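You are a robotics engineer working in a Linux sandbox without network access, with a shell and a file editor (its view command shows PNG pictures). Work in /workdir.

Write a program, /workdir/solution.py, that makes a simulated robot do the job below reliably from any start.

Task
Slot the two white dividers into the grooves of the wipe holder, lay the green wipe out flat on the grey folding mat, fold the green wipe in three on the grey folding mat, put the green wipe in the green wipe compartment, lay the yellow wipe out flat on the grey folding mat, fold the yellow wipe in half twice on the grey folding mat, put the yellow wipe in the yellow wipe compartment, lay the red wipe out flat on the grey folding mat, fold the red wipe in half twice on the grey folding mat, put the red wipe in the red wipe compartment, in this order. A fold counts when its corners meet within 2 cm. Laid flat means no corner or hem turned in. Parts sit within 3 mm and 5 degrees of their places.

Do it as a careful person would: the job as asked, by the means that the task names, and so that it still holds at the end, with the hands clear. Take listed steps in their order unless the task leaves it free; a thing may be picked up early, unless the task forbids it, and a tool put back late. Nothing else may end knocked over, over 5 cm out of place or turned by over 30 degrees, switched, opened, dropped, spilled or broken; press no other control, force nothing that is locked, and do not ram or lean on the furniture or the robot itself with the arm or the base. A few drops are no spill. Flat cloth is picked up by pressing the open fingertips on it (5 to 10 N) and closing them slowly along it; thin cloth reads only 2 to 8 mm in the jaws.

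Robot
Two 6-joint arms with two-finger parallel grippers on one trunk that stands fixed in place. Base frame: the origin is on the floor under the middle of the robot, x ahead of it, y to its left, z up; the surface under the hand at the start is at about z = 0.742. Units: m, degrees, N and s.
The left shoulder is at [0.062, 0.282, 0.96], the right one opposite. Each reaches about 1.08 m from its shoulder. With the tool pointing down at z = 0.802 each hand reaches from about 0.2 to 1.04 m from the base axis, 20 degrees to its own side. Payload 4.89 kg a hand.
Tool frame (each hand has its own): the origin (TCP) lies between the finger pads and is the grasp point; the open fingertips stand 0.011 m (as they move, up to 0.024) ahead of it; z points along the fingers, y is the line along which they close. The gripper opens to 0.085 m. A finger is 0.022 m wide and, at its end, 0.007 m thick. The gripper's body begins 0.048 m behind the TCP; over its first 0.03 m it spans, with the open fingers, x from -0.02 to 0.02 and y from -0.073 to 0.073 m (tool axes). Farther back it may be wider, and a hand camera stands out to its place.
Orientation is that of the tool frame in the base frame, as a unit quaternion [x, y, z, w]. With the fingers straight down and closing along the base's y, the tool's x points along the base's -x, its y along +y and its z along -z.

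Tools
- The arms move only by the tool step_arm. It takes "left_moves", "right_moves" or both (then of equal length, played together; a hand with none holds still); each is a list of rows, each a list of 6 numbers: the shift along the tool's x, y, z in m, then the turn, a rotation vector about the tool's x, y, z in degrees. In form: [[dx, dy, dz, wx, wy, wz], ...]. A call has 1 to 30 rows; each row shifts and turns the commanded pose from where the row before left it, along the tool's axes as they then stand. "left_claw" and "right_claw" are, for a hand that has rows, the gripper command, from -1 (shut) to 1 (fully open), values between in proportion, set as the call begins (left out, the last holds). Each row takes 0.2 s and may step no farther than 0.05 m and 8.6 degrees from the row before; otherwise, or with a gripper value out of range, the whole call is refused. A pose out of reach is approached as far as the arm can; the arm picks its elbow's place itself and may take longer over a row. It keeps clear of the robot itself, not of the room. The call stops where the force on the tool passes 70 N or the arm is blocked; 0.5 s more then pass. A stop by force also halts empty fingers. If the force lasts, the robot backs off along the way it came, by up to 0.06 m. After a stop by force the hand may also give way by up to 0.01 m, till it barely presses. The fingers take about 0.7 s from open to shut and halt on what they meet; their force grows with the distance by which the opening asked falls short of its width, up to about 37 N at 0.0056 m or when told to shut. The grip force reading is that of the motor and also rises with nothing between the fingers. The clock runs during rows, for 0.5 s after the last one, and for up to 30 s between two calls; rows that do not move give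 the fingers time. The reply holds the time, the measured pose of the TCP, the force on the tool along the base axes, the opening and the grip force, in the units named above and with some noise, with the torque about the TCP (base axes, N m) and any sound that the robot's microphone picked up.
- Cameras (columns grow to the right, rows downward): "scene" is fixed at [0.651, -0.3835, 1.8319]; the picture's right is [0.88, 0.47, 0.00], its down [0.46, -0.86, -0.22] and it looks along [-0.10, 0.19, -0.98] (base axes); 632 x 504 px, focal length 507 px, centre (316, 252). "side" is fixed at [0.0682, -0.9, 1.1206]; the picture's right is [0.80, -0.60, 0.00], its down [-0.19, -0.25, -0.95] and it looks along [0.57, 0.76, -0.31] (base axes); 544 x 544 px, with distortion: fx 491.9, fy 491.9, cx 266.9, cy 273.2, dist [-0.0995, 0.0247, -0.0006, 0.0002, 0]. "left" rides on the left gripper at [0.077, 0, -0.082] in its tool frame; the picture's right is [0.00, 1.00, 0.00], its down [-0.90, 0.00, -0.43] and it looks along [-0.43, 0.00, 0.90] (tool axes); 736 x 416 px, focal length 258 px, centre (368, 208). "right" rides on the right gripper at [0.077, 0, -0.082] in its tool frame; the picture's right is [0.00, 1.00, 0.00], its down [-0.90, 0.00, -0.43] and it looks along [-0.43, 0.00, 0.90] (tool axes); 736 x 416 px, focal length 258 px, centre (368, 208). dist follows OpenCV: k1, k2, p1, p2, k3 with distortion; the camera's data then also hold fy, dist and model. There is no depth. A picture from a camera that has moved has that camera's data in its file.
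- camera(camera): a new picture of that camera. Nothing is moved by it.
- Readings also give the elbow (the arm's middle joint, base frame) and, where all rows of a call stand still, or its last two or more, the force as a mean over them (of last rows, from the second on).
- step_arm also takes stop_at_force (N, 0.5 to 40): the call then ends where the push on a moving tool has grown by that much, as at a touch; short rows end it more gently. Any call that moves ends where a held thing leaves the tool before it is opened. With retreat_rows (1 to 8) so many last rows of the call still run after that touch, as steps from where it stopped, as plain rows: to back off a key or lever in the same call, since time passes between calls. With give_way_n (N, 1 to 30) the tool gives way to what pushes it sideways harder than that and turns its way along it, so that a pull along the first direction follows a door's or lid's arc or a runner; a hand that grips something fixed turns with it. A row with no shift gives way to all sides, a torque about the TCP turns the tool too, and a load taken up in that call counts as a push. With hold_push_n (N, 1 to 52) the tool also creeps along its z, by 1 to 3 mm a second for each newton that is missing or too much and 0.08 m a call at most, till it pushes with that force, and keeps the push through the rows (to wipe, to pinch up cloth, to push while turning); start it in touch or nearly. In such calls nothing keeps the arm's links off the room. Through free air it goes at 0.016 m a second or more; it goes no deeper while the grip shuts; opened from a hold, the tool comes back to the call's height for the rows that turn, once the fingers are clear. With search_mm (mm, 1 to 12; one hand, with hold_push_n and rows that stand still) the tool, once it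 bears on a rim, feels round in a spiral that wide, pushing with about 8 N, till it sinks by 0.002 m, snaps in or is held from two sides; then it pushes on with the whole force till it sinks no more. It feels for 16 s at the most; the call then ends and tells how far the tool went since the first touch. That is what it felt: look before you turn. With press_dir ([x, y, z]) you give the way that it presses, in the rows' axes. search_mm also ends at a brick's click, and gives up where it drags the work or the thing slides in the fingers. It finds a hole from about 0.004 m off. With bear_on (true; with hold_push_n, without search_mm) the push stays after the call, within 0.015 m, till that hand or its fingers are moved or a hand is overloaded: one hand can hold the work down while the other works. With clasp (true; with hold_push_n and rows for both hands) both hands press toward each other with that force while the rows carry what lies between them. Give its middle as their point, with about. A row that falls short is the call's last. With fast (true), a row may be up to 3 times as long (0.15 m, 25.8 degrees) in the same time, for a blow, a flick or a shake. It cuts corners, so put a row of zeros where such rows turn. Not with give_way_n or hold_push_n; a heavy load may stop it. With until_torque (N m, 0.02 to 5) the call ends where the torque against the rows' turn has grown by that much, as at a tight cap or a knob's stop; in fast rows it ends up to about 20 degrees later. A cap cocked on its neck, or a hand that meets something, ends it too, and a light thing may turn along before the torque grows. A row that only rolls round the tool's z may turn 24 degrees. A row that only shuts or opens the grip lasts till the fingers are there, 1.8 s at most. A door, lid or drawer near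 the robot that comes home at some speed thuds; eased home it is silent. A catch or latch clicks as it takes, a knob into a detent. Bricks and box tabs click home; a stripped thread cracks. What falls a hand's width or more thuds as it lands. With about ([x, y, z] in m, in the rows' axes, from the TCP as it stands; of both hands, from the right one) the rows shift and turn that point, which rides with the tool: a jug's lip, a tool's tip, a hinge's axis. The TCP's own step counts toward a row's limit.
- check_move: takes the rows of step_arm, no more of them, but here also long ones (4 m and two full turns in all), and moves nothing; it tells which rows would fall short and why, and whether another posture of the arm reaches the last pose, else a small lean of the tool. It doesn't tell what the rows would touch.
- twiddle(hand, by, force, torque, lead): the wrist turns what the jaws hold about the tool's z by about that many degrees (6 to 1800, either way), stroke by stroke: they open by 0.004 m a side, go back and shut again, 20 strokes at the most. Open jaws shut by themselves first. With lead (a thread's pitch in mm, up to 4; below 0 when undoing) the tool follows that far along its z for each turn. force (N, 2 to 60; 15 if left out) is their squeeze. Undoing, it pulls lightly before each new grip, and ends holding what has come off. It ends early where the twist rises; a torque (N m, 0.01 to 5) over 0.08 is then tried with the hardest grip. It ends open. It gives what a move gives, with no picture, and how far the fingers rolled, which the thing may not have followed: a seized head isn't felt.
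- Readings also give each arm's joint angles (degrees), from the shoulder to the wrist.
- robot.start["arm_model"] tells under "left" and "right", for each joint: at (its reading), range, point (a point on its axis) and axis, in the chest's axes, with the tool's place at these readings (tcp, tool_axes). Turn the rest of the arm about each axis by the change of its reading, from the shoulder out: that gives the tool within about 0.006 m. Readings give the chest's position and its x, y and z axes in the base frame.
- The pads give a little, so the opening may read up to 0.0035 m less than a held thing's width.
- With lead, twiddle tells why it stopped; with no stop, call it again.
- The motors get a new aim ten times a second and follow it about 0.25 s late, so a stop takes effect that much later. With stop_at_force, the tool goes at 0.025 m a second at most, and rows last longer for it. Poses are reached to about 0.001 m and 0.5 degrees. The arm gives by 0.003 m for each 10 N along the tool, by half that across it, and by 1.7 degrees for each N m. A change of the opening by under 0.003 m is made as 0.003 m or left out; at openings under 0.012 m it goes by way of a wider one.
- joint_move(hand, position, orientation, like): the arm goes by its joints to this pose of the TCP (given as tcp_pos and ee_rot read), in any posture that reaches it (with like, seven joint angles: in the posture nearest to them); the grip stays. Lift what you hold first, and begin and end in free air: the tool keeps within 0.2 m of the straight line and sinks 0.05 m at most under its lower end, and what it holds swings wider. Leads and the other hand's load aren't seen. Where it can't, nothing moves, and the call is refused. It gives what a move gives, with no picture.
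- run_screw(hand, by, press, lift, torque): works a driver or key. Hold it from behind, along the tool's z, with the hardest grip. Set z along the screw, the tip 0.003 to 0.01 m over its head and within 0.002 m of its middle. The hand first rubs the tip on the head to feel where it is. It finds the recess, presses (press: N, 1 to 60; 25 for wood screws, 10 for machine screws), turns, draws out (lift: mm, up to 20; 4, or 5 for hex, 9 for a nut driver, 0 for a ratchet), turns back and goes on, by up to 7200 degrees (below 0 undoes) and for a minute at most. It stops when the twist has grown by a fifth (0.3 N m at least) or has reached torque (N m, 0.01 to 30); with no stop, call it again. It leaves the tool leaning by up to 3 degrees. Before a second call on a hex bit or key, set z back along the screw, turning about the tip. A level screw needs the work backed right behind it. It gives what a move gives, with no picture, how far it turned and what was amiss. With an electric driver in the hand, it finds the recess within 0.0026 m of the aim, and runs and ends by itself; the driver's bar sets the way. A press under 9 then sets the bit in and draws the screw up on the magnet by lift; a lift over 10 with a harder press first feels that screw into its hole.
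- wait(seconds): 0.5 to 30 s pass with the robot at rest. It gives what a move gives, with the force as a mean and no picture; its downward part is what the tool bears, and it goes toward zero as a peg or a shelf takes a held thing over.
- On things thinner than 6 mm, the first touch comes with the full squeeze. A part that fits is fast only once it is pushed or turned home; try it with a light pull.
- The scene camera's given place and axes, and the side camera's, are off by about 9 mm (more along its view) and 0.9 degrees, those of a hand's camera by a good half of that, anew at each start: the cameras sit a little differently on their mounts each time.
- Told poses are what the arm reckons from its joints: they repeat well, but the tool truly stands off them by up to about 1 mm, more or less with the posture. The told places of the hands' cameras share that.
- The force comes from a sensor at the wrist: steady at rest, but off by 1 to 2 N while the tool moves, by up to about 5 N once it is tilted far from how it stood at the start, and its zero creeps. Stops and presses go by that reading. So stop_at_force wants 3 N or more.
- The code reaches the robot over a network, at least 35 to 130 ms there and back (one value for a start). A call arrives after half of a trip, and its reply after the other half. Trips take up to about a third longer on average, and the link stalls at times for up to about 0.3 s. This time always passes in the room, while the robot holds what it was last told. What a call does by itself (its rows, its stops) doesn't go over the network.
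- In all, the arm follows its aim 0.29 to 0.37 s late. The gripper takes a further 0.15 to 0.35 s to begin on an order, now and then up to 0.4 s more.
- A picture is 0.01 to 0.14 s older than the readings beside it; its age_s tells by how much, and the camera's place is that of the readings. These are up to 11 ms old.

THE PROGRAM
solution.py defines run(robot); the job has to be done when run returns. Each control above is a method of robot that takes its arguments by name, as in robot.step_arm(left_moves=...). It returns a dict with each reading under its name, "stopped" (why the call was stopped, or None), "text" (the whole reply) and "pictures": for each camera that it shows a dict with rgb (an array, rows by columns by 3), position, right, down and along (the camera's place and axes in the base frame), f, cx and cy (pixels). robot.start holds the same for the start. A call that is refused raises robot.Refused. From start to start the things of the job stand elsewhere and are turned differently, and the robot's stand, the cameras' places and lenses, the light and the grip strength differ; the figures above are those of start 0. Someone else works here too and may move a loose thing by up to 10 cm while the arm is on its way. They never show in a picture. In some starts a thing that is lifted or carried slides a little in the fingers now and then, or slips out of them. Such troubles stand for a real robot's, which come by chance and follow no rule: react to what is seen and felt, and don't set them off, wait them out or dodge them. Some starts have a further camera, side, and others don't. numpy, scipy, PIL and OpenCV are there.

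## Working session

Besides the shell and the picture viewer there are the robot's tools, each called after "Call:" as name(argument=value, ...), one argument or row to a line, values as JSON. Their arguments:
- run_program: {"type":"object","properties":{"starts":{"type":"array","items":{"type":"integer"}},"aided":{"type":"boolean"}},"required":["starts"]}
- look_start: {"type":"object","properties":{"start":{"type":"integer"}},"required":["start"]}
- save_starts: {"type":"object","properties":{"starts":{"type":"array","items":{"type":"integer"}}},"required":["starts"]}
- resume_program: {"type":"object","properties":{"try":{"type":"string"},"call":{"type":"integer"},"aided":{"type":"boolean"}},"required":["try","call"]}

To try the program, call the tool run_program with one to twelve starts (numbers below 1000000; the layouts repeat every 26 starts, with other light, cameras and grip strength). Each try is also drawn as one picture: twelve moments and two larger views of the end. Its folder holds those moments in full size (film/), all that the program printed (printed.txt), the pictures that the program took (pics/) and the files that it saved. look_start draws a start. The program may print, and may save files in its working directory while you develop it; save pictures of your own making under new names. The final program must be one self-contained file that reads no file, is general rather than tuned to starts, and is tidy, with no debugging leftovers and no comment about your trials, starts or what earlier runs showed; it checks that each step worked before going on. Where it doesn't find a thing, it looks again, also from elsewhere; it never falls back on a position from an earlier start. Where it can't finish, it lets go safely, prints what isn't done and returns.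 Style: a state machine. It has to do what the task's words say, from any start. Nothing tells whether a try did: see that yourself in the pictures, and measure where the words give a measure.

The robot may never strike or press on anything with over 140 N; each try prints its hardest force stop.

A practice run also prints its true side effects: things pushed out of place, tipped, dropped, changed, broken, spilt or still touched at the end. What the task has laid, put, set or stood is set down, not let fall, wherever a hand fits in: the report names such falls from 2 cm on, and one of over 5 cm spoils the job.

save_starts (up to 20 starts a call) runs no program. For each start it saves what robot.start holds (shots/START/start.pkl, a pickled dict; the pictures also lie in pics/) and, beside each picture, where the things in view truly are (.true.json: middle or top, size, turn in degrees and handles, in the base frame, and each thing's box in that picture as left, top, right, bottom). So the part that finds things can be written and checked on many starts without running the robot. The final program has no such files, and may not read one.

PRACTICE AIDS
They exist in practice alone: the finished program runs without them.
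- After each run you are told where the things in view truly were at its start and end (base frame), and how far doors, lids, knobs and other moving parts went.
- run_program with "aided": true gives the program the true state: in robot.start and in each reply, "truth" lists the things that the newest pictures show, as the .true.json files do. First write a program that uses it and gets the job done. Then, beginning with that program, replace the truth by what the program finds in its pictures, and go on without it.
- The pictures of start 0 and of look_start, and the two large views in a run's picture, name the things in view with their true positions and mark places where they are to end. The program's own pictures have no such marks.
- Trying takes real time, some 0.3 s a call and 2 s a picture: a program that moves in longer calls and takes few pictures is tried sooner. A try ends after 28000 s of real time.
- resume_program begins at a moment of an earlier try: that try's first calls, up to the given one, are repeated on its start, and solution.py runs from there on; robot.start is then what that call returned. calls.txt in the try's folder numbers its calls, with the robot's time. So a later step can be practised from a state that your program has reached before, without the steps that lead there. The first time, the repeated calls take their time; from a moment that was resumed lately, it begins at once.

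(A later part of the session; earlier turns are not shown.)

```bash
cd /workdir && cat src/e_cell.py src/f_dividers.py
```

```text
# ---------------------------------------------------------------- the work cell

TRAVEL_Z = 0.90             # a TCP at this height clears everything on the table


class Cell:
    """The arms and the cameras, with what is known of the holder and the mat."""

    def __init__(self, robot):
        self.robot = robot
        self.arms = Arms(robot)
        self.errors = {name: np.zeros(7) for name in ("scene", *HANDS)}
        self.gains = {name: np.ones(3) for name in self.errors}
        self.holder = self.mat = None

    def look(self, camera):
        reply = self.robot.camera(camera=camera)
        picture = dict(reply["pictures"][camera])
        picture["rgb"] = np.asarray(picture["rgb"], np.float32) * self.gains[camera].astype(np.float32)
        view = View(camera, picture, self.errors[camera])
        dbg_look(self, view, reply)  #DBG
        return view

    def travel(self, goals, opening=FULL_OPENING):
        """Takes empty hands to their goals, by way of a height that is clear."""
        arms = self.arms
        low = {h: arms.aim[h].raised(max(0.0, TRAVEL_Z - 0.04 - arms.aim[h].pos[2])) for h in goals}
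        if any(dist(low[h].pos, arms.aim[h].pos) > 0.02 for h in goals):
            arms.move({h: arms.within_reach(h, low[h]) for h in goals}, step=0.1, fast=True)
        paths = {}
        for h, goal in goals.items():
            over = [p.at_height(max(p.pos[2], TRAVEL_Z)) for p in (arms.aim[h], goal)]
            paths[h] = [arms.within_reach(h, p) for p in over] + [goal]
        for _ in range(2):
            arms.move(paths, step=0.13, opening=opening, fast=True)
            if all(dist(arms.measured(h).pos, goals[h].pos) < 0.008 for h in goals):
                return
            paths = goals
        raise StepFailed("a hand did not get to its place")

    def parked(self, hand):
        """A pose beside the mat, out of the other hand's way."""
        middle = self.mat.origin if self.mat else (0.55, 0.0)
        return Pose(np.array([0.48, middle[1] + SIDE[hand] * 0.42, 1.05]))

    def viewpoint(self, hand, target, height, yaw=0.0, z=MAT_Z):
        """The pose whose camera, `height` above the target, has it in the middle of its clear field."""
        shift = 0.077 - 0.19 * height
        pose = Pose(at(np.asarray(target)[:2] + shift * toward(yaw), z + height - 0.082), yaw)
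        return self.arms.within_reach(hand, pose)

    def survey(self):
        """Finds the holder and the mat, and calibrates the cameras on their edges."""
        self.travel({h: self.parked(h) for h in HANDS})
        views = self._first_sight()
        holder, mat = self.holder, self.mat
        rounds = [(mat.origin, 0.45, 0.0, holder.place((-0.03, 0.0)), 0.36, 0.0),
                  (mat.place((0.0, -0.08)), 0.30, -80.0, holder.place((-0.01, -0.08)), 0.24, -90.0),
                  (mat.place((-0.04, 0.06)), 0.26, 60.0, holder.place((-0.01, -0.02)), 0.22, 90.0)]
        for left_target, left_height, left_yaw, right_target, right_height, right_yaw in rounds:
            self.travel({"left": self.viewpoint("left", left_target, left_height, left_yaw),
                         "right": self.viewpoint("right", right_target, right_height, right_yaw)})
            views += [self.look(h) for h in HANDS]
        holder = find_holder(views[-5]) or holder
        mat = find_mat(views[-6]) or mat
        sightings = []
        for view in views:
            guesses = (self.holder, self.mat) if view.name == "scene" else (holder, mat)
            for marks, guess in zip((HOLDER_MARKS, MAT_MARKS), guesses):
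                _, pixels, found = marks.trace(view, guess)
                if found.sum() >= 12:
                    sightings.append((view, marks, pixels, found))
        holder, mat, errors, misfit = adjust(sightings, holder, mat)
        log('survey', holder, mat, {k: (v * 1000).round(1).tolist() for k, v in errors.items()}, misfit, [(v.name[0], int(f.sum())) for v, _, _, f in sightings])  #DBG
        if misfit > 0.001 or not set(HANDS) <= set(errors):
            raise StepFailed("the pictures of the holder and the mat do not agree")
        self.holder, self.mat = holder, mat
        self.errors.update(errors)
        for name in self.gains:
            self._balance([v.with_error(self.errors[name]) for v in views if v.name == name])

    def _first_sight(self):
        """A rough idea of the holder and the mat: from the scene camera, else from the hands'."""
        views = [self.look("scene")]
        self.holder, self.mat = find_holder(views[0]), find_mat(views[0])
        if self.holder and self.mat:
            return views
        for hand, y in (("right", -0.35), ("right", -0.1), ("left", 0.1), ("left", 0.35)):
            self.travel({hand: self.viewpoint(hand, (0.6, y), 0.5), OTHER[hand]: self.parked(OTHER[hand])})
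            view = self.look(hand)
            self.holder, self.mat = self.holder or find_holder(view), self.mat or find_mat(view)
            if self.holder and self.mat:
                return []
        raise StepFailed("the holder or the mat was not found")

    def _balance(self, views):
        """Takes out a camera's colour cast, with the grey mat as the reference."""
        tops = [TopView(view, self.mat.origin, 0.15, cell=0.005) for view in views]
        grey = np.concatenate([top.rgb[top.seen] for top in tops] or [np.zeros((0, 3))])
        if len(grey) > 200:
            grey = np.median(grey, axis=0)
            self.gains[views[0].name] *= grey.mean() / grey * MAT_TINT


# ---------------------------------------------------------------- dividers

DIVIDER_LENGTH, DIVIDER_THICKNESS, DIVIDER_HEIGHT = 0.164, 0.004, 0.056
RACKED_TOP = 0.808
SEATED_TOP = 0.800
GRIP_DEPTH = 0.028          # fingertips below the divider's top edge
SLOTS = (0.086, -0.086)     # their middles along the line of the grooves


def whiteness(rgb):
    """High on white, low on wood, on black and on coloured things."""
    return 2 * rgb.min(axis=-1) - rgb.max(axis=-1)


def find_dividers(view, holder):
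    """Frames (x along the length) of the top edges of the dividers that stand outside the holder."""
    top = whole_table(view, RACKED_TOP, 0.0015)
    ground = view.on_plane(view.project(top.grid), MAT_Z)
    wood = colour_mask(top.rgb, "wood", 0.3) & top.seen
    if not wood.any():
        return []
    on_table = filled(cv2.convexHull(np.argwhere(opened(wood, 3))[:, ::-1])[:, 0], wood.shape)
    tray = Frame(holder.place(HOLDER_MIDDLE), holder.turn)
    rim = view.on_plane(view.project(top.grid), RIM_Z)
    hidden = [np.all(np.abs(tray.local(p)) < np.add(HOLDER_HALF, 0.003), axis=-1) for p in (ground, rim)]
    level = 0.62 * np.median(top.rgb.max(axis=2)[wood])
    white = (whiteness(top.rgb) > level) & top.seen & on_table & ~hidden[0] & ~hidden[1]
    frames = []
    for outline in outlines(closed(white, 1)):
        corners = top.to_table(cv2.boxPoints(cv2.minAreaRect(outline)))
        along, across = sorted((corners[1] - corners[0], corners[2] - corners[1]), key=np.linalg.norm, reverse=True)
        if 0.85 < np.linalg.norm(along) / DIVIDER_LENGTH < 1.25 and np.linalg.norm(across) < 0.04:
            middle = corners.mean(axis=0)
            away = unit(across) * np.sign(across @ (middle - view.position[:2]))
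            middle = middle + away * max(0.0, np.linalg.norm(across) - DIVIDER_THICKNESS) / 2
            frames.append(Frame(middle, wrap(heading(along) - 90, 180) + 90))
    return frames


def trace_divider(view, frame, z):
    """The top edge of a divider, exactly, from a picture taken straight above it; or None."""
    image = whiteness(view.rgb)
    along = np.linspace(-0.065, 0.065, 27)
    for reach in (0.008, 0.003):
        sides = []
        for sign in (-1, 1):
            points = frame.place(np.c_[along, np.full_like(along, sign * DIVIDER_THICKNESS / 2)])
            inward = np.tile(frame.direction((0.0, -sign)), (len(along), 1))
            pixels, found = find_edges(view, image, points, inward, z, reach, 25)
            sides.append((frame.local(view.on_plane(pixels, z)), found))
        found = sides[0][1] & sides[1][1]
        if found.sum() < 12:
            return None
        slope, offset = np.polyfit(*((sides[0][0] + sides[1][0])[found] / 2).T, 1)
        frame = Frame(frame.place((0.0, offset)), frame.turn + np.degrees(slope))
    ends = np.array([(-1.0, 0.0), (1.0, 0.0)])
    pixels, found = find_edges(view, image, frame.place(ends * DIVIDER_LENGTH / 2), frame.direction(-ends), z, 0.015, 25)
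    ends = view.on_plane(pixels, z)[:, :2]
    log('trace_divider', frame, found, dist(*ends))  #DBG
    if not found.all() or abs(dist(*ends) - DIVIDER_LENGTH) > 0.006:
        return None
    return Frame(ends.mean(axis=0), frame.turn)


class Dividers:
    """Takes dividers from their rack and slots them into the holder, with the right hand."""
    HAND = "right"

    def __init__(self, cell):
        self.cell, self.arms = cell, cell.arms

    def slot(self, index):
        return Frame(self.cell.holder.place((0.0, SLOTS[index])), self.cell.holder.turn + 90)

    def look_down_on(self, frame, z):
        """A picture from straight above the length of a divider."""
        pose = Pose(at(frame.place((0.022, 0.0)), z + 0.125), frame.turn)
        self.cell.travel({self.HAND: self.arms.within_reach(self.HAND, pose, level=True)})
        return self.cell.look(self.HAND)

    def locate(self):
        """The nearest divider that still stands in the rack."""
        cell, holder = self.cell, self.cell.holder
        for camera, target in (("right", (0.2, 0.0)), ("scene", None), ("right", (0.1, 0.25)), ("right", (0.0, -0.1))):
            pose = cell.parked("right") if target is None else cell.viewpoint("right", holder.place(target), 0.33, 90.0)
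            cell.travel({"right": pose, "left": cell.parked("left")})
            frames = find_dividers(cell.look(camera), holder)
            log('dividers', frames)  #DBG
            for frame in sorted(frames, key=lambda f: dist(f.origin, holder.origin)):
                exact = trace_divider(self.look_down_on(frame, RACKED_TOP), frame, RACKED_TOP)
                if exact:
                    return exact
        raise StepFailed("no standing divider was found")

    def pick(self, frame):
        hand, arms = self.HAND, self.arms
        grasp = Pose.with_tip(at(frame.origin, RACKED_TOP - GRIP_DEPTH), frame.turn)
        log('reach', arms.spare_reach(hand, grasp), arms.spare_reach(hand, grasp.raised(0.045)))  #DBG
        self.cell.travel({hand: grasp.raised(0.045)}, opening=0.026)
        if arms.move({hand: grasp}, stop_at_force=8):
            raise StepFailed("the fingers met something above the divider")
        arms.grip([hand], 0.0)
        arms.move({hand: grasp.raised(0.042)}, step=0.015)
        if not self.holding():
            raise StepFailed("the divider did not come up with the hand")

    def holding(self):
        return 0.001 < self.arms.opening(self.HAND) < 0.008

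    def insert(self, index):
        hand, arms, slot = self.HAND, self.arms, self.slot(index)
        seated = Pose.with_tip(at(slot.origin, SEATED_TOP - GRIP_DEPTH), slot.turn)
        self.cell.look(hand)
        arms.move({hand: [seated.raised(0.050), seated.raised(0.042)]}, step=0.03, ease=2)
        self.cell.look(hand)
        arms.move({hand: seated.raised(-0.004)}, stop_at_force=8)
        arms.grip([hand], None, rest=3, hold_push_n=25)
        arms.grip([hand], 0.026)
        arms.move({hand: seated.raised(0.06)})
        log('seated', trace_divider(self.look_down_on(slot, SEATED_TOP), slot, SEATED_TOP), slot, TRUTH.get('white divider'))  #DBG
```

```bash
cd /workdir && cat src/g_shape.py src/h_cloth.py dev/e5.py dev/guard.py dev/load.py dev/mont.py build.sh
```

```text
# ---------------------------------------------------------------- the outline of a wipe

WIPE_SIDE = 0.25


@dataclass
class Corner:
    """A point of an outline where two straight stretches meet."""
    point: np.ndarray
    edges: tuple            # unit vectors along the two stretches, away from the point
    lengths: tuple          # how far each of them stays straight
    angle: float
    blunt: float            # how far the outline stays behind the point


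def line_through(points):
    middle = points.mean(axis=0)
    along = np.linalg.svd(points - middle, full_matrices=False)[2][0]
    return middle, along * np.sign(along @ (points[-1] - points[0]))


def meeting(first, second):
    (p, u), (q, v) = first, second
    return p + u * cross(q - p, v) / cross(u, v)


class Shape:
    """The outline of a wipe on the table, anticlockwise, with a point every millimetre."""

    def __init__(self, outline):
        outline = ndimage.gaussian_filter1d(np.asarray(outline, float), 1.5, axis=0, mode="wrap")
        if cv2.contourArea(outline.astype(np.float32), oriented=True) < 0:
            outline = outline[::-1]
        loop = np.vstack([outline, outline[:1]])
        run = np.r_[0.0, np.cumsum(np.linalg.norm(np.diff(loop, axis=0), axis=1))]
        steps = np.arange(0.0, run[-1], 0.001)
        self.points = np.c_[np.interp(steps, run, loop[:, 0]), np.interp(steps, run, loop[:, 1])]
        self._millimetres = (1000 * self.points).astype(np.float32)
        moments = cv2.moments(self._millimetres)
        self.area = moments["m00"] * 1e-6
        self.middle = np.array([moments["m10"], moments["m01"]]) / moments["m00"] / 1000

    def depth(self, point):
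        """How far the point is inside the outline; below zero it is outside."""
        return cv2.pointPolygonTest(self._millimetres, tuple(1000.0 * np.asarray(point[:2])), True) / 1000

    def stretch(self, index, first, last):
        """The points from `first` to `last` millimetres on from a point; negative counts backward."""
        way = 1 if last >= first else -1
        return self.points[(index + np.arange(first, last + way, way)) % len(self.points)]

    def inward(self, index, span=12):
        ends = self.stretch(index, -span, span)
        return perp(unit(ends[-1] - ends[0]))

    def corners(self):
        before = self.points - np.roll(self.points, 20, axis=0)
        after = np.roll(self.points, -20, axis=0) - self.points
        bend = np.degrees(np.arctan2(cross(before.T, after.T), (before * after).sum(axis=1)))
        peaks = np.flatnonzero((bend > 35) & (bend == ndimage.maximum_filter1d(bend, 41, mode="wrap")))
        corners = []
        for index in peaks:
            lines = [line_through(self.stretch(index, 10 * way, 50 * way)) for way in (1, -1)]
            angle = np.degrees(np.arccos(np.clip(lines[0][1] @ lines[1][1], -1, 1)))
            if 25 < angle < 140:
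                point = meeting(*lines)
                reaches = [self._straight(index, way, point) for way in (1, -1)]
                corners.append(Corner(point, tuple(line[1] for line in lines), tuple(reaches), angle, -self.depth(point)))
        return corners

    def _straight(self, index, way, start):
        length = 0.0
        for last in range(30, 300, 5):
            points = self.stretch(index, 8 * way, last * way)
            sway = cross(unit(points[-1] - start), (points - start).T)
            if np.abs(sway).max() > 0.004 + 0.02 * last / 1000:
                break
            length = dist(points[-1], start)
        return length


def wipe_shape(view, colour, holder, near=None, half=0.36):
    """The outline of a wipe outside the holder, and whether all of it is in view; or (None, False)."""
    top = whole_table(view) if near is None else TopView(view, near, half)
    tray = Frame(holder.place(HOLDER_MIDDLE), holder.turn)
    rim = view.on_plane(view.project(top.grid), RIM_Z)
    hidden = top.covered_by(tray, HOLDER_HALF) | np.all(np.abs(tray.local(rim)) < HOLDER_HALF, axis=-1)
    smooth = cv2.GaussianBlur(top.rgb, (0, 0), 0.001 / top.cell)
    mask = colour_mask(smooth, colour, {"green": 0.2, "yellow": 0.36, "red": 0.3}[colour]) & top.seen & ~hidden
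    found = outlines(opened(closed(opened(mask, 0.0021 / top.cell), 0.004 / top.cell), 0.0021 / top.cell))
    if not found or cv2.contourArea(found[0]) * top.cell ** 2 < 0.003:
        return None, False
    border = grown(~np.pad(top.seen, 1), 3)[1:-1, 1:-1]
    cut = border[found[0][:, 1].astype(int), found[0][:, 0].astype(int)].mean()
    return Shape(top.to_table(found[0])), cut < 0.01


# ---------------------------------------------------------------- handling cloth

PINCH_OPENING = 0.028
PINCH_PUSH = 7.0
HELD = 0.0008               # the jaws read more than this with cloth between them


class Cloth:
    """What the hands do with a wipe: pinch it, hang it, draw it over the mat and let go."""

    def __init__(self, cell):
        self.cell, self.arms = cell, cell.arms

    def holds(self, hands):
        return all(self.arms.opening(h) > HELD for h in hands)

    def pinch(self, poses, opening=PINCH_OPENING):
        """Presses the open fingertips on the cloth and closes them along it."""
        arms = self.arms
        self.cell.travel({h: p.raised(0.05) for h, p in poses.items()}, opening=opening)
        arms.move({h: p.raised(0.006) for h, p in poses.items()}, step=0.025)
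        arms.grip(poses, None, rest=1, hold_push_n=PINCH_PUSH)
        arms.grip(poses, 0.0, rest=1, hold_push_n=PINCH_PUSH)

    def carry(self, tips, yaws=None, leans=None, **options):
        """Leads the fingertips of the holding hands through points."""
        arms = self.arms
        paths = {h: [arms.within_reach(h, Pose.with_tip(tip, yaws[h] if yaws else arms.aim[h].yaw, leans[h] if leans else (0, 0)))
                     for tip in points] for h, points in tips.items()}
        return arms.move(paths, **{"ease": 4, **options})

    def release(self, hands, away):
        arms = self.arms
        arms.grip(hands, PINCH_OPENING)
        arms.move({h: [arms.aim[h].shifted(at(0.012 * away, 0.012)), arms.aim[h].shifted(at(0.02 * away, 0.09))] for h in hands})

    def draw_out(self, hand):
        """Hangs the wipe from one hand and draws it over the table's edge, aslant across the mat."""
        mat, arms = self.cell.mat, self.arms
        start, end = mat.place((-0.21, -0.13)), mat.place((0.11, 0.15))
        here = arms.aim[hand].tip
        self.carry({hand: [at(here, MAT_Z + 0.30), at((here[:2] + start) / 2, MAT_Z + 0.38), at(start, MAT_Z + 0.38)]})
        if not self.holds([hand]):
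            raise StepFailed("the wipe is not in the fingers")
        self.cell.look('scene'); dbg_wipe(self.cell, self.colour, 'hang')  #DBG
        self.carry({hand: [at(start, MAT_Z + 0.30), at(end, MAT_Z + 0.008)]}, step=0.04)
        self.release([hand], unit(end - start))

    def spread(self):
        """Hangs the wipe taut between both hands and draws it over the table's edge onto the mat."""
        mat, arms = self.cell.mat, self.arms
        here = {h: arms.aim[h].tip for h in HANDS}
        width = dist(here["left"][:2], here["right"][:2])
        yaws = {h: mat.turn - 90 * SIDE[h] for h in HANDS}

        def leans():
            return {h: -SIDE[h] * toward(mat.turn + 90) * np.interp(width, (0.08, 0.24), (35, 5)) for h in HANDS}

        def tips(*places):
            return {h: [at(mat.place((x, SIDE[h] * width / 2)), MAT_Z + z) for x, z in places] for h in HANDS}

        self.carry({h: [at(here[h], MAT_Z + 0.10)] for h in HANDS}, None, {h: arms.aim[h].lean for h in HANDS}, ease=1)
        if not self.holds(HANDS):
            raise StepFailed("the wipe is not in the fingers")
        self.carry(tips((-0.12, 0.30), (-0.215, 0.30)), yaws, leans())
        self.cell.look('scene'); dbg_wipe(self.cell, self.colour, 'hang')  #DBG
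        width = 0.36
        self.carry(tips((-0.215, 0.30)), yaws, {h: arms.aim[h].lean for h in HANDS}, ease=1, step=0.01, stop_at_force=3)
        width = dist(arms.aim["left"].tip, arms.aim["right"].tip) - 0.006
        log('width', width)  #DBG
        self.cell.look('scene'); dbg_wipe(self.cell, self.colour, 'taut')  #DBG
        self.carry(tips((-0.215, 0.20), (-0.08, 0.12), (0.115, 0.006)), yaws, leans(), step=0.035)
        self.release(HANDS, toward(mat.turn))


def observe(cell, colour, tag, hand='left'):
    cell.travel({hand: cell.viewpoint(hand, cell.mat.origin, 0.47), OTHER[hand]: cell.parked(OTHER[hand])})
    v = cell.look(hand); dbg_wipe(cell, colour, tag)
    return wipe_shape(v, colour, cell.holder, cell.mat.origin)[0]

def pair_poses(cell, a, b):
    """a, b: tip points"""
    if a[1] < b[1]: a, b = b, a
    line = heading(a - b); width = dist(a, b)
    lean = np.interp(width, (0.08, 0.24), (35, 5))
    return {h: cell.arms.within_reach(h, Pose.with_tip(at(p, MAT_Z), line - 90 - 90 * SIDE[h], -SIDE[h] * toward(line) * lean), level=True) for h, p in (('left', a), ('right', b))}

def run(robot):
    cell = Cell(robot); arms = cell.arms
    cell.survey()
    k = int(round(robot.start['left_tcp_pos'][0]*1e4))
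    colour = ['green', 'yellow', 'red'][k % 3]
    d = Dividers(cell)
    try:
        for k in (0, 1):
            f = d.locate(); log('located', f, TRUTH.get('white divider'))
            d.pick(f); d.insert(k)
    except StepFailed as e: log('FAILED', e)
    cloth = Cloth(cell); cloth.colour = colour
    cell.travel({h: cell.parked(h) for h in HANDS})
    c = np.array(TRUTH[colour + ' wipe']['centre'][:2])
    hand = 'left' if colour != 'green' or c[1] > 0.03 else 'right'
    cell.travel({hand: cell.viewpoint(hand, c, 0.33, heading(c - arms.shoulder[hand][:2]))})
    sh, whole = wipe_shape(cell.look(hand), colour, cell.holder, c, 0.25)
    out = unit(c - arms.shoulder[hand][:2])
    score = np.linalg.norm(sh.points - sh.middle, axis=1) - 0.5 * (sh.points - sh.middle) @ out
    p = sh.points[np.argmax(score)]; p = p + 0.02 * unit(sh.middle - p)
    cloth.pinch({hand: arms.within_reach(hand, Pose.with_tip(at(p, MAT_Z), heading(out)), level=True)}, 0.04)
    cloth.draw_out(hand)
    for it in range(3):
        sh = observe(cell, colour, f'lay{it}')
        cs = [c for c in sh.corners() if 72 < c.angle < 108 and c.blunt < 0.012]
        log('area', sh.area, [(c.point - cell.mat.origin, round(c.angle), np.round(c.lengths, 3), round(c.blunt, 3)) for c in sh.corners()])
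        best = None
        for a in cs:
            for b in cs:
                u = unit(b.point - a.point)
                if abs(dist(a.point, b.point) - WIPE_SIDE) < 0.03 and a.edges[0] @ u > 0.94 and b.edges[1] @ -u > 0.94:
                    s = abs(u[1])
                    if best is None or s > best[0]: best = (s, a.point + 0.016 * u + 0.011 * perp(u), b.point - 0.016 * u + 0.011 * perp(u))
        if best: a, b = best[1:]; log('corners')
        else:
            D = np.linalg.norm(sh.points[::3, None] - sh.points[None, ::3], axis=2); i, j = 3 * np.array(np.unravel_index(D.argmax(), D.shape))
            if sh.points[i, 1] < sh.points[j, 1]: i, j = j, i
            a = sh.points[i] + 0.018 * unit(sh.middle - sh.points[i])
            way = max((1, -1), key=lambda w: abs(cross(unit(sh.points[j] - a), sh.stretch(j, 0, 50 * w)[-1] - a)))
            j = (j + 50 * way) % len(sh.points)
            b = sh.points[j] + 0.011 * sh.inward(j); log('far pair')
        log('pinch', a - cell.mat.origin, b - cell.mat.origin)
        cloth.pinch(pair_poses(cell, a, b))
        try: cloth.spread()
        except StepFailed as e:
            log('FAILED', e); arms.move({h: arms.aim[h].raised(-0.085) for h in HANDS}); cloth.release(HANDS, np.zeros(2))
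    observe(cell, colour, 'end')
run = guarded(run)
import sys,pickle,glob,json,os
sys.path.insert(0,'/workdir/dev')
from mont import montage
for f in ['a_head','dbg']+[os.path.basename(p)[:-3] for p in sorted(glob.glob('/workdir/src/[b-z]_*.py'))]:
    exec(compile(open(f'/workdir/src/{f}.py').read(),f,'exec'))
def log(*a): print(*a)
def start_truth(i):
    T={}
    for c in ('scene','left','right'):
        for t in json.load(open(f'/workdir/shots/{i}/pics/000_{c}.true.json'))['things']: T.setdefault(t['name'],t)
    return T
import sys,glob,pickle,numpy as np,cv2
from PIL import Image
def montage(ims,cols,out,labels=None,scale=1.0):
    H=max(i.shape[0] for i in ims);W=max(i.shape[1] for i in ims)
    rows=(len(ims)+cols-1)//cols
    M=np.zeros((rows*H,cols*W,3),np.uint8)
    for k,i in enumerate(ims):
        i=np.ascontiguousarray(i).copy()
        if labels: cv2.putText(i,str(labels[k]),(4,16),0,0.55,(255,255,255),2)
        M[k//cols*H:k//cols*H+i.shape[0],k%cols*W:k%cols*W+i.shape[1]]=i
    if scale!=1: M=cv2.resize(M,None,fx=scale,fy=scale,interpolation=cv2.INTER_AREA if scale<1 else cv2.INTER_CUBIC)
    Image.fromarray(M).save(out)
if __name__=='__main__':
    cols=int(sys.argv[1]);sc=float(sys.argv[2]);fs=sys.argv[3:]
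    ims=[pickle.load(open(f,'rb'))['pic']['rgb'] if f.endswith('pkl') else np.array(Image.open(f).convert('RGB')) for f in fs]
    montage(ims,cols,'/workdir/tmp/v.png',[f.split('/')[-1][:-4] for f in fs],sc)
#!/bin/bash
# usage: build.sh files...
cat src/a_head.py src/dbg.py src/b_motion.py "$@" > solution.py && python3 -m py_compile solution.py
```

Call:
run_program(
  starts=[0,1,2,8,14,9],
  aided=true,
)

```text
start 0: the program ran to its end; ended at 140 s after 93 calls; force stops 1, the hardest at 80 N; side effects: none; picture: runs/007_start0/film.png
truly, at the start (base frame, m): white divider middle [0.751, -0.365, 0.78], turned -90.0 degrees; white divider middle [0.795, -0.365, 0.78], turned -90.0 degrees; green wipe middle [0.797, 0.071, 0.754], its own corners [[0.825, 0.111, 0.741], [0.758, 0.168, 0.753], [0.774, -0.025, 0.741], [0.88, 0.017, 0.743]], 29% lying open; grey folding mat top [0.538, -0.005, 0.741], turned -90.0 degrees; green wipe compartment top [0.644, -0.373, 0.744], turned -90.0 degrees; yellow wipe middle [0.503, 0.321, 0.756], its own corners [[0.481, 0.269, 0.741], [0.549, 0.222, 0.754], [0.501, 0.393, 0.744], [0.45, 0.409, 0.741]], 35% lying open; yellow wipe compartment top [0.482, -0.287, 0.744], turned -90.0 degrees; red wipe middle [0.726, 0.407, 0.757], its own corners [[0.687, 0.435, 0.741], [0.633, 0.367, 0.76], [0.809, 0.396, 0.741], [0.765, 0.482, 0.743]], 26% lying open; red wipe compartment top [0.482, -0.459, 0.744], turned -90.0 degrees
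truly, at the end (base frame, m): white divider middle [0.573, -0.288, 0.772], turned -90.0 degrees; white divider middle [0.573, -0.459, 0.772], turned -90.0 degrees; green wipe middle [0.797, 0.071, 0.754], its own corners [[0.825, 0.111, 0.741], [0.758, 0.168, 0.753], [0.774, -0.025, 0.741], [0.88, 0.017, 0.743]], 29% lying open; grey folding mat top [0.538, -0.005, 0.741], turned -90.0 degrees; green wipe compartment top [0.644, -0.373, 0.744], turned -90.0 degrees; yellow wipe middle [0.503, 0.321, 0.756], its own corners [[0.481, 0.269, 0.741], [0.549, 0.222, 0.754], [0.501, 0.393, 0.744], [0.45, 0.409, 0.741]], 35% lying open; yellow wipe compartment top [0.482, -0.287, 0.744], turned -90.0 degrees; red wipe middle [0.584, -0.016, 0.746], its own corners [[0.464, 0.007, 0.742], [0.633, 0.163, 0.744], [0.481, -0.052, 0.747], [0.631, -0.198, 0.741]], 52% lying open; red wipe compartment top [0.482, -0.459, 0.744], turned -90.0 degrees

start 1: the program ran to its end; ended at 125 s after 79 calls; force stops 1, the hardest at 70 N; side effects: none; picture: runs/007_start1/film.png
truly, at the start (base frame, m): white divider middle [0.751, -0.365, 0.78], turned -90.0 degrees; white divider middle [0.795, -0.365, 0.78], turned -90.0 degrees; green wipe middle [0.838, 0.109, 0.756], its own corners [[0.867, 0.136, 0.741], [0.816, 0.205, 0.761], [0.777, 0.029, 0.741], [0.871, 0.015, 0.743]], 26% lying open; grey folding mat top [0.538, -0.005, 0.741], turned -90.0 degrees; green wipe compartment top [0.644, -0.373, 0.744], turned -90.0 degrees; yellow wipe middle [0.483, 0.298, 0.756], its own corners [[0.459, 0.273, 0.741], [0.521, 0.205, 0.758], [0.55, 0.387, 0.741], [0.451, 0.408, 0.742]], 30% lying open; yellow wipe compartment top [0.482, -0.287,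 0.744], turned -90.0 degrees; red wipe middle [0.72, 0.34, 0.755], its own corners [[0.682, 0.363, 0.741], [0.62, 0.293, 0.756], [0.81, 0.3, 0.741], [0.819, 0.416, 0.742]], 33% lying open; red wipe compartment top [0.482, -0.459, 0.744], turned -90.0 degrees
truly, at the end (base frame, m): white divider middle [0.751, -0.365, 0.78], turned -90.0 degrees; white divider middle [0.795, -0.365, 0.78], turned -90.0 degrees; green wipe middle [0.522, -0.018, 0.744], its own corners [[0.657, -0.158, 0.743], [0.405, -0.13, 0.755], [0.385, 0.117, 0.742], [0.641, 0.104, 0.754]], 96% lying open; grey folding mat top [0.538, -0.005, 0.741], turned -90.0 degrees; green wipe compartment top [0.644, -0.373, 0.744], turned -90.0 degrees; yellow wipe middle [0.483, 0.298, 0.756], its own corners [[0.459, 0.273, 0.741], [0.521, 0.205, 0.758], [0.55, 0.387, 0.741], [0.451, 0.408, 0.742]], 30% lying open; yellow wipe compartment top [0.482, -0.287, 0.744], turned -90.0 degrees; red wipe middle [0.72, 0.34, 0.755], its own corners [[0.682, 0.363, 0.741], [0.62, 0.293, 0.756], [0.81, 0.3, 0.741], [0.819, 0.416, 0.742]], 33% lying open; red wipe compartment top [0.482, -0.459, 0.744], turned -90.0 degrees

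start 2: the program ran to its end; ended at 80 s after 53 calls; force stops 0; side effects: none; picture: runs/007_start2/film.png
truly, at the start (base frame, m): white divider middle [0.751, -0.465, 0.78], turned -90.0 degrees; white divider middle [0.795, -0.465, 0.78], turned -90.0 degrees; green wipe middle [0.819, -0.05, 0.757], its own corners [[0.842, -0.022, 0.741], [0.789, 0.05, 0.756], [0.741, -0.131, 0.741], [0.886, -0.163, 0.742]], 36% lying open; grey folding mat top [0.538, -0.105, 0.741], turned -90.0 degrees; green wipe compartment top [0.644, -0.473, 0.744], turned -90.0 degrees; yellow wipe middle [0.497, 0.294, 0.757], its own corners [[0.483, 0.26, 0.741], [0.556, 0.209, 0.759], [0.536, 0.397, 0.741], [0.422, 0.389, 0.744]], 30% lying open; yellow wipe compartment top [0.482, -0.387, 0.744], turned -90.0 degrees; red wipe middle [0.749, 0.25, 0.756], its own corners [[0.721, 0.272, 0.741], [0.647, 0.233, 0.752], [0.825, 0.172, 0.741], [0.873, 0.306, 0.744]], 35% lying open; red wipe compartment top [0.482, -0.559, 0.744], turned -90.0 degrees
truly, at the end (base frame, m): white divider middle [0.574, -0.388, 0.772], turned -90.0 degrees; white divider middle [0.574, -0.561, 0.772], turned -90.0 degrees; green wipe middle [0.819, -0.05, 0.757], its own corners [[0.842, -0.022, 0.741], [0.789, 0.05, 0.756], [0.741, -0.131, 0.741], [0.886, -0.163, 0.742]], 36% lying open; grey folding mat top [0.538, -0.105, 0.741], turned -90.0 degrees; green wipe compartment top [0.644, -0.473, 0.744], turned -90.0 degrees; yellow wipe middle [0.496, 0.294, 0.756], its own corners [[0.483, 0.26, 0.741], [0.556, 0.209, 0.759], [0.536, 0.397, 0.741], [0.419, 0.39, 0.744]], 31% lying open; yellow wipe compartment top [0.482, -0.387, 0.744], turned -90.0 degrees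; red wipe middle [0.749, 0.25, 0.756], its own corners [[0.721, 0.272, 0.741], [0.647, 0.233, 0.752], [0.825, 0.172, 0.741], [0.873, 0.306, 0.744]], 35% lying open; red wipe compartment top [0.482, -0.559, 0.744], turned -90.0 degrees
EXC  cloth.draw_out(hand)
    ~~~~~~~~~~~~~~^^^^^^
  File "solution.py", line 900, in draw_out
    raise StepFailed("the wipe is not in the fingers")
<run_path>.StepFailed: the wipe is not in the fingers

start 8: the program ran to its end; ended at 134 s after 89 calls; force stops 1, the hardest at 70 N; side effects: none; picture: runs/007_start8/film.png
truly, at the start (base frame, m): white divider middle [0.701, -0.315, 0.78], turned -90.0 degrees; white divider middle [0.745, -0.315, 0.78], turned -90.0 degrees; green wipe middle [0.755, 0.122, 0.756], its own corners [[0.782, 0.16, 0.741], [0.712, 0.221, 0.763], [0.699, 0.025, 0.741], [0.831, 0.019, 0.745]], 33% lying open; grey folding mat top [0.488, 0.045, 0.741], turned -90.0 degrees; green wipe compartment top [0.594, -0.323, 0.744], turned -90.0 degrees; yellow wipe middle [0.431, 0.362, 0.756], its own corners [[0.416, 0.325, 0.741], [0.477, 0.258, 0.759], [0.478, 0.458, 0.741], [0.368, 0.451, 0.741]], 34% lying open; yellow wipe compartment top [0.432, -0.237, 0.744], turned -90.0 degrees; red wipe middle [0.689, 0.459, 0.755], its own corners [[0.654, 0.463, 0.741], [0.623, 0.381, 0.756], [0.783, 0.444, 0.741], [0.747, 0.572, 0.742]], 36% lying open; red wipe compartment top [0.432, -0.409, 0.744], turned -90.0 degrees
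truly, at the end (base frame, m): white divider middle [0.523, -0.237, 0.772], turned -90.0 degrees; white divider middle [0.524, -0.408, 0.772], turned -90.0 degrees; green wipe middle [0.755, 0.122, 0.756], its own corners [[0.782, 0.16, 0.741], [0.712, 0.221, 0.763], [0.699, 0.025, 0.741], [0.831, 0.019, 0.745]], 33% lying open; grey folding mat top [0.488, 0.045, 0.741], turned -90.0 degrees; green wipe compartment top [0.594, -0.323, 0.744], turned -90.0 degrees; yellow wipe middle [0.533, 0.109, 0.75], its own corners [[0.446, 0.125, 0.751], [0.404, 0.008, 0.744], [0.453, 0.065, 0.742], [0.622, 0.226, 0.743]], 43% lying open; yellow wipe compartment top [0.432, -0.237, 0.744], turned -90.0 degrees; red wipe middle [0.689, 0.459, 0.755], its own corners [[0.654, 0.463, 0.741], [0.623, 0.381, 0.756], [0.783, 0.444, 0.741], [0.747, 0.572, 0.742]], 36% lying open; red wipe compartment top [0.432, -0.409, 0.744], turned -90.0 degrees

start 14: the program ran to its end; ended at 146 s after 93 calls; force stops 1, the hardest at 70 N; side effects: none; picture: runs/007_start14/film.png
truly, at the start (base frame, m): white divider middle [0.901, -0.465, 0.78], turned -90.0 degrees; white divider middle [0.945, -0.465, 0.78], turned -90.0 degrees; green wipe middle [0.985, -0.047, 0.755], its own corners [[1.002, -0.011, 0.741], [0.937, 0.05, 0.761], [0.932, -0.134, 0.741], [1.046, -0.155, 0.744]], 32% lying open; grey folding mat top [0.688, -0.105, 0.741], turned -90.0 degrees; green wipe compartment top [0.794, -0.473, 0.744], turned -90.0 degrees; yellow wipe middle [0.605, 0.198, 0.759], its own corners [[0.567, 0.158, 0.741], [0.629, 0.104, 0.762], [0.689, 0.259, 0.741], [0.578, 0.287, 0.743]], 27% lying open; yellow wipe compartment top [0.632, -0.387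, 0.744], turned -90.0 degrees; red wipe middle [0.891, 0.246, 0.757], its own corners [[0.861, 0.263, 0.741], [0.792, 0.205, 0.75], [0.973, 0.23, 0.742], [0.987, 0.302, 0.741]], 34% lying open; red wipe compartment top [0.632, -0.559, 0.744], turned -90.0 degrees
truly, at the end (base frame, m): white divider middle [0.724, -0.387, 0.772], turned -90.0 degrees; white divider middle [0.724, -0.559, 0.772], turned -90.0 degrees; green wipe middle [0.985, -0.047, 0.755], its own corners [[1.002, -0.011, 0.741], [0.937, 0.05, 0.761], [0.932, -0.134, 0.741], [1.046, -0.155, 0.744]], 32% lying open; grey folding mat top [0.688, -0.105, 0.741], turned -90.0 degrees; green wipe compartment top [0.794, -0.473, 0.744], turned -90.0 degrees; yellow wipe middle [0.605, 0.198, 0.759], its own corners [[0.567, 0.158, 0.741], [0.629, 0.104, 0.762], [0.689, 0.259, 0.741], [0.578, 0.287, 0.743]], 27% lying open; yellow wipe compartment top [0.632, -0.387, 0.744], turned -90.0 degrees; red wipe middle [0.757, -0.112, 0.747], its own corners [[0.661, -0.14, 0.745], [0.822, 0.054, 0.743], [0.619, -0.09, 0.742], [0.763, -0.293, 0.743]], 52% lying open; red wipe compartment top [0.632, -0.559, 0.744], turned -90.0 degrees

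start 9: the program ran to its end; ended at 141 s after 88 calls; force stops 0; side effects: none; picture: runs/007_start9/film.png
truly, at the start (base frame, m): white divider middle [0.851, -0.315, 0.78], turned -90.0 degrees; white divider middle [0.895, -0.315, 0.78], turned -90.0 degrees; green wipe middle [0.945, 0.1, 0.756], its own corners [[0.969, 0.131, 0.741], [0.907, 0.194, 0.763], [0.848, 0.034, 0.741], [0.963, -0.002, 0.745]], 31% lying open; grey folding mat top [0.638, 0.045, 0.741], turned -90.0 degrees; green wipe compartment top [0.744, -0.323, 0.744], turned -90.0 degrees; yellow wipe middle [0.548, 0.394, 0.756], its own corners [[0.52, 0.358, 0.741], [0.583, 0.293, 0.75], [0.608, 0.481, 0.741], [0.471, 0.508, 0.744]], 36% lying open; yellow wipe compartment top [0.582, -0.237, 0.744], turned -90.0 degrees; red wipe middle [0.806, 0.421, 0.756], its own corners [[0.778, 0.449, 0.741], [0.701, 0.412, 0.753], [0.884, 0.385, 0.742], [0.916, 0.487, 0.746]], 35% lying open; red wipe compartment top [0.582, -0.409, 0.744], turned -90.0 degrees
truly, at the end (base frame, m): white divider middle [0.673, -0.238, 0.772], turned -90.0 degrees; white divider middle [0.895, -0.305, 0.78], turned -90.0 degrees; green wipe middle [0.638, 0.043, 0.743], its own corners [[0.505, 0.18, 0.742], [0.756, 0.167, 0.76], [0.765, -0.088, 0.758], [0.508, -0.095, 0.742]], 95% lying open; grey folding mat top [0.638, 0.045, 0.741], turned -90.0 degrees; green wipe compartment top [0.744, -0.323, 0.744], turned -90.0 degrees; yellow wipe middle [0.548, 0.394, 0.756], its own corners [[0.52, 0.358, 0.741], [0.583, 0.293, 0.75], [0.608, 0.481, 0.741], [0.471, 0.508, 0.744]], 36% lying open; yellow wipe compartment top [0.582, -0.237, 0.744], turned -90.0 degrees; red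 wipe middle [0.806, 0.421, 0.756], its own corners [[0.778, 0.449, 0.741], [0.701, 0.412, 0.753], [0.884, 0.385, 0.742], [0.916, 0.487, 0.746]], 35% lying open; red wipe compartment top [0.582, -0.409, 0.744], turned -90.0 degrees
```

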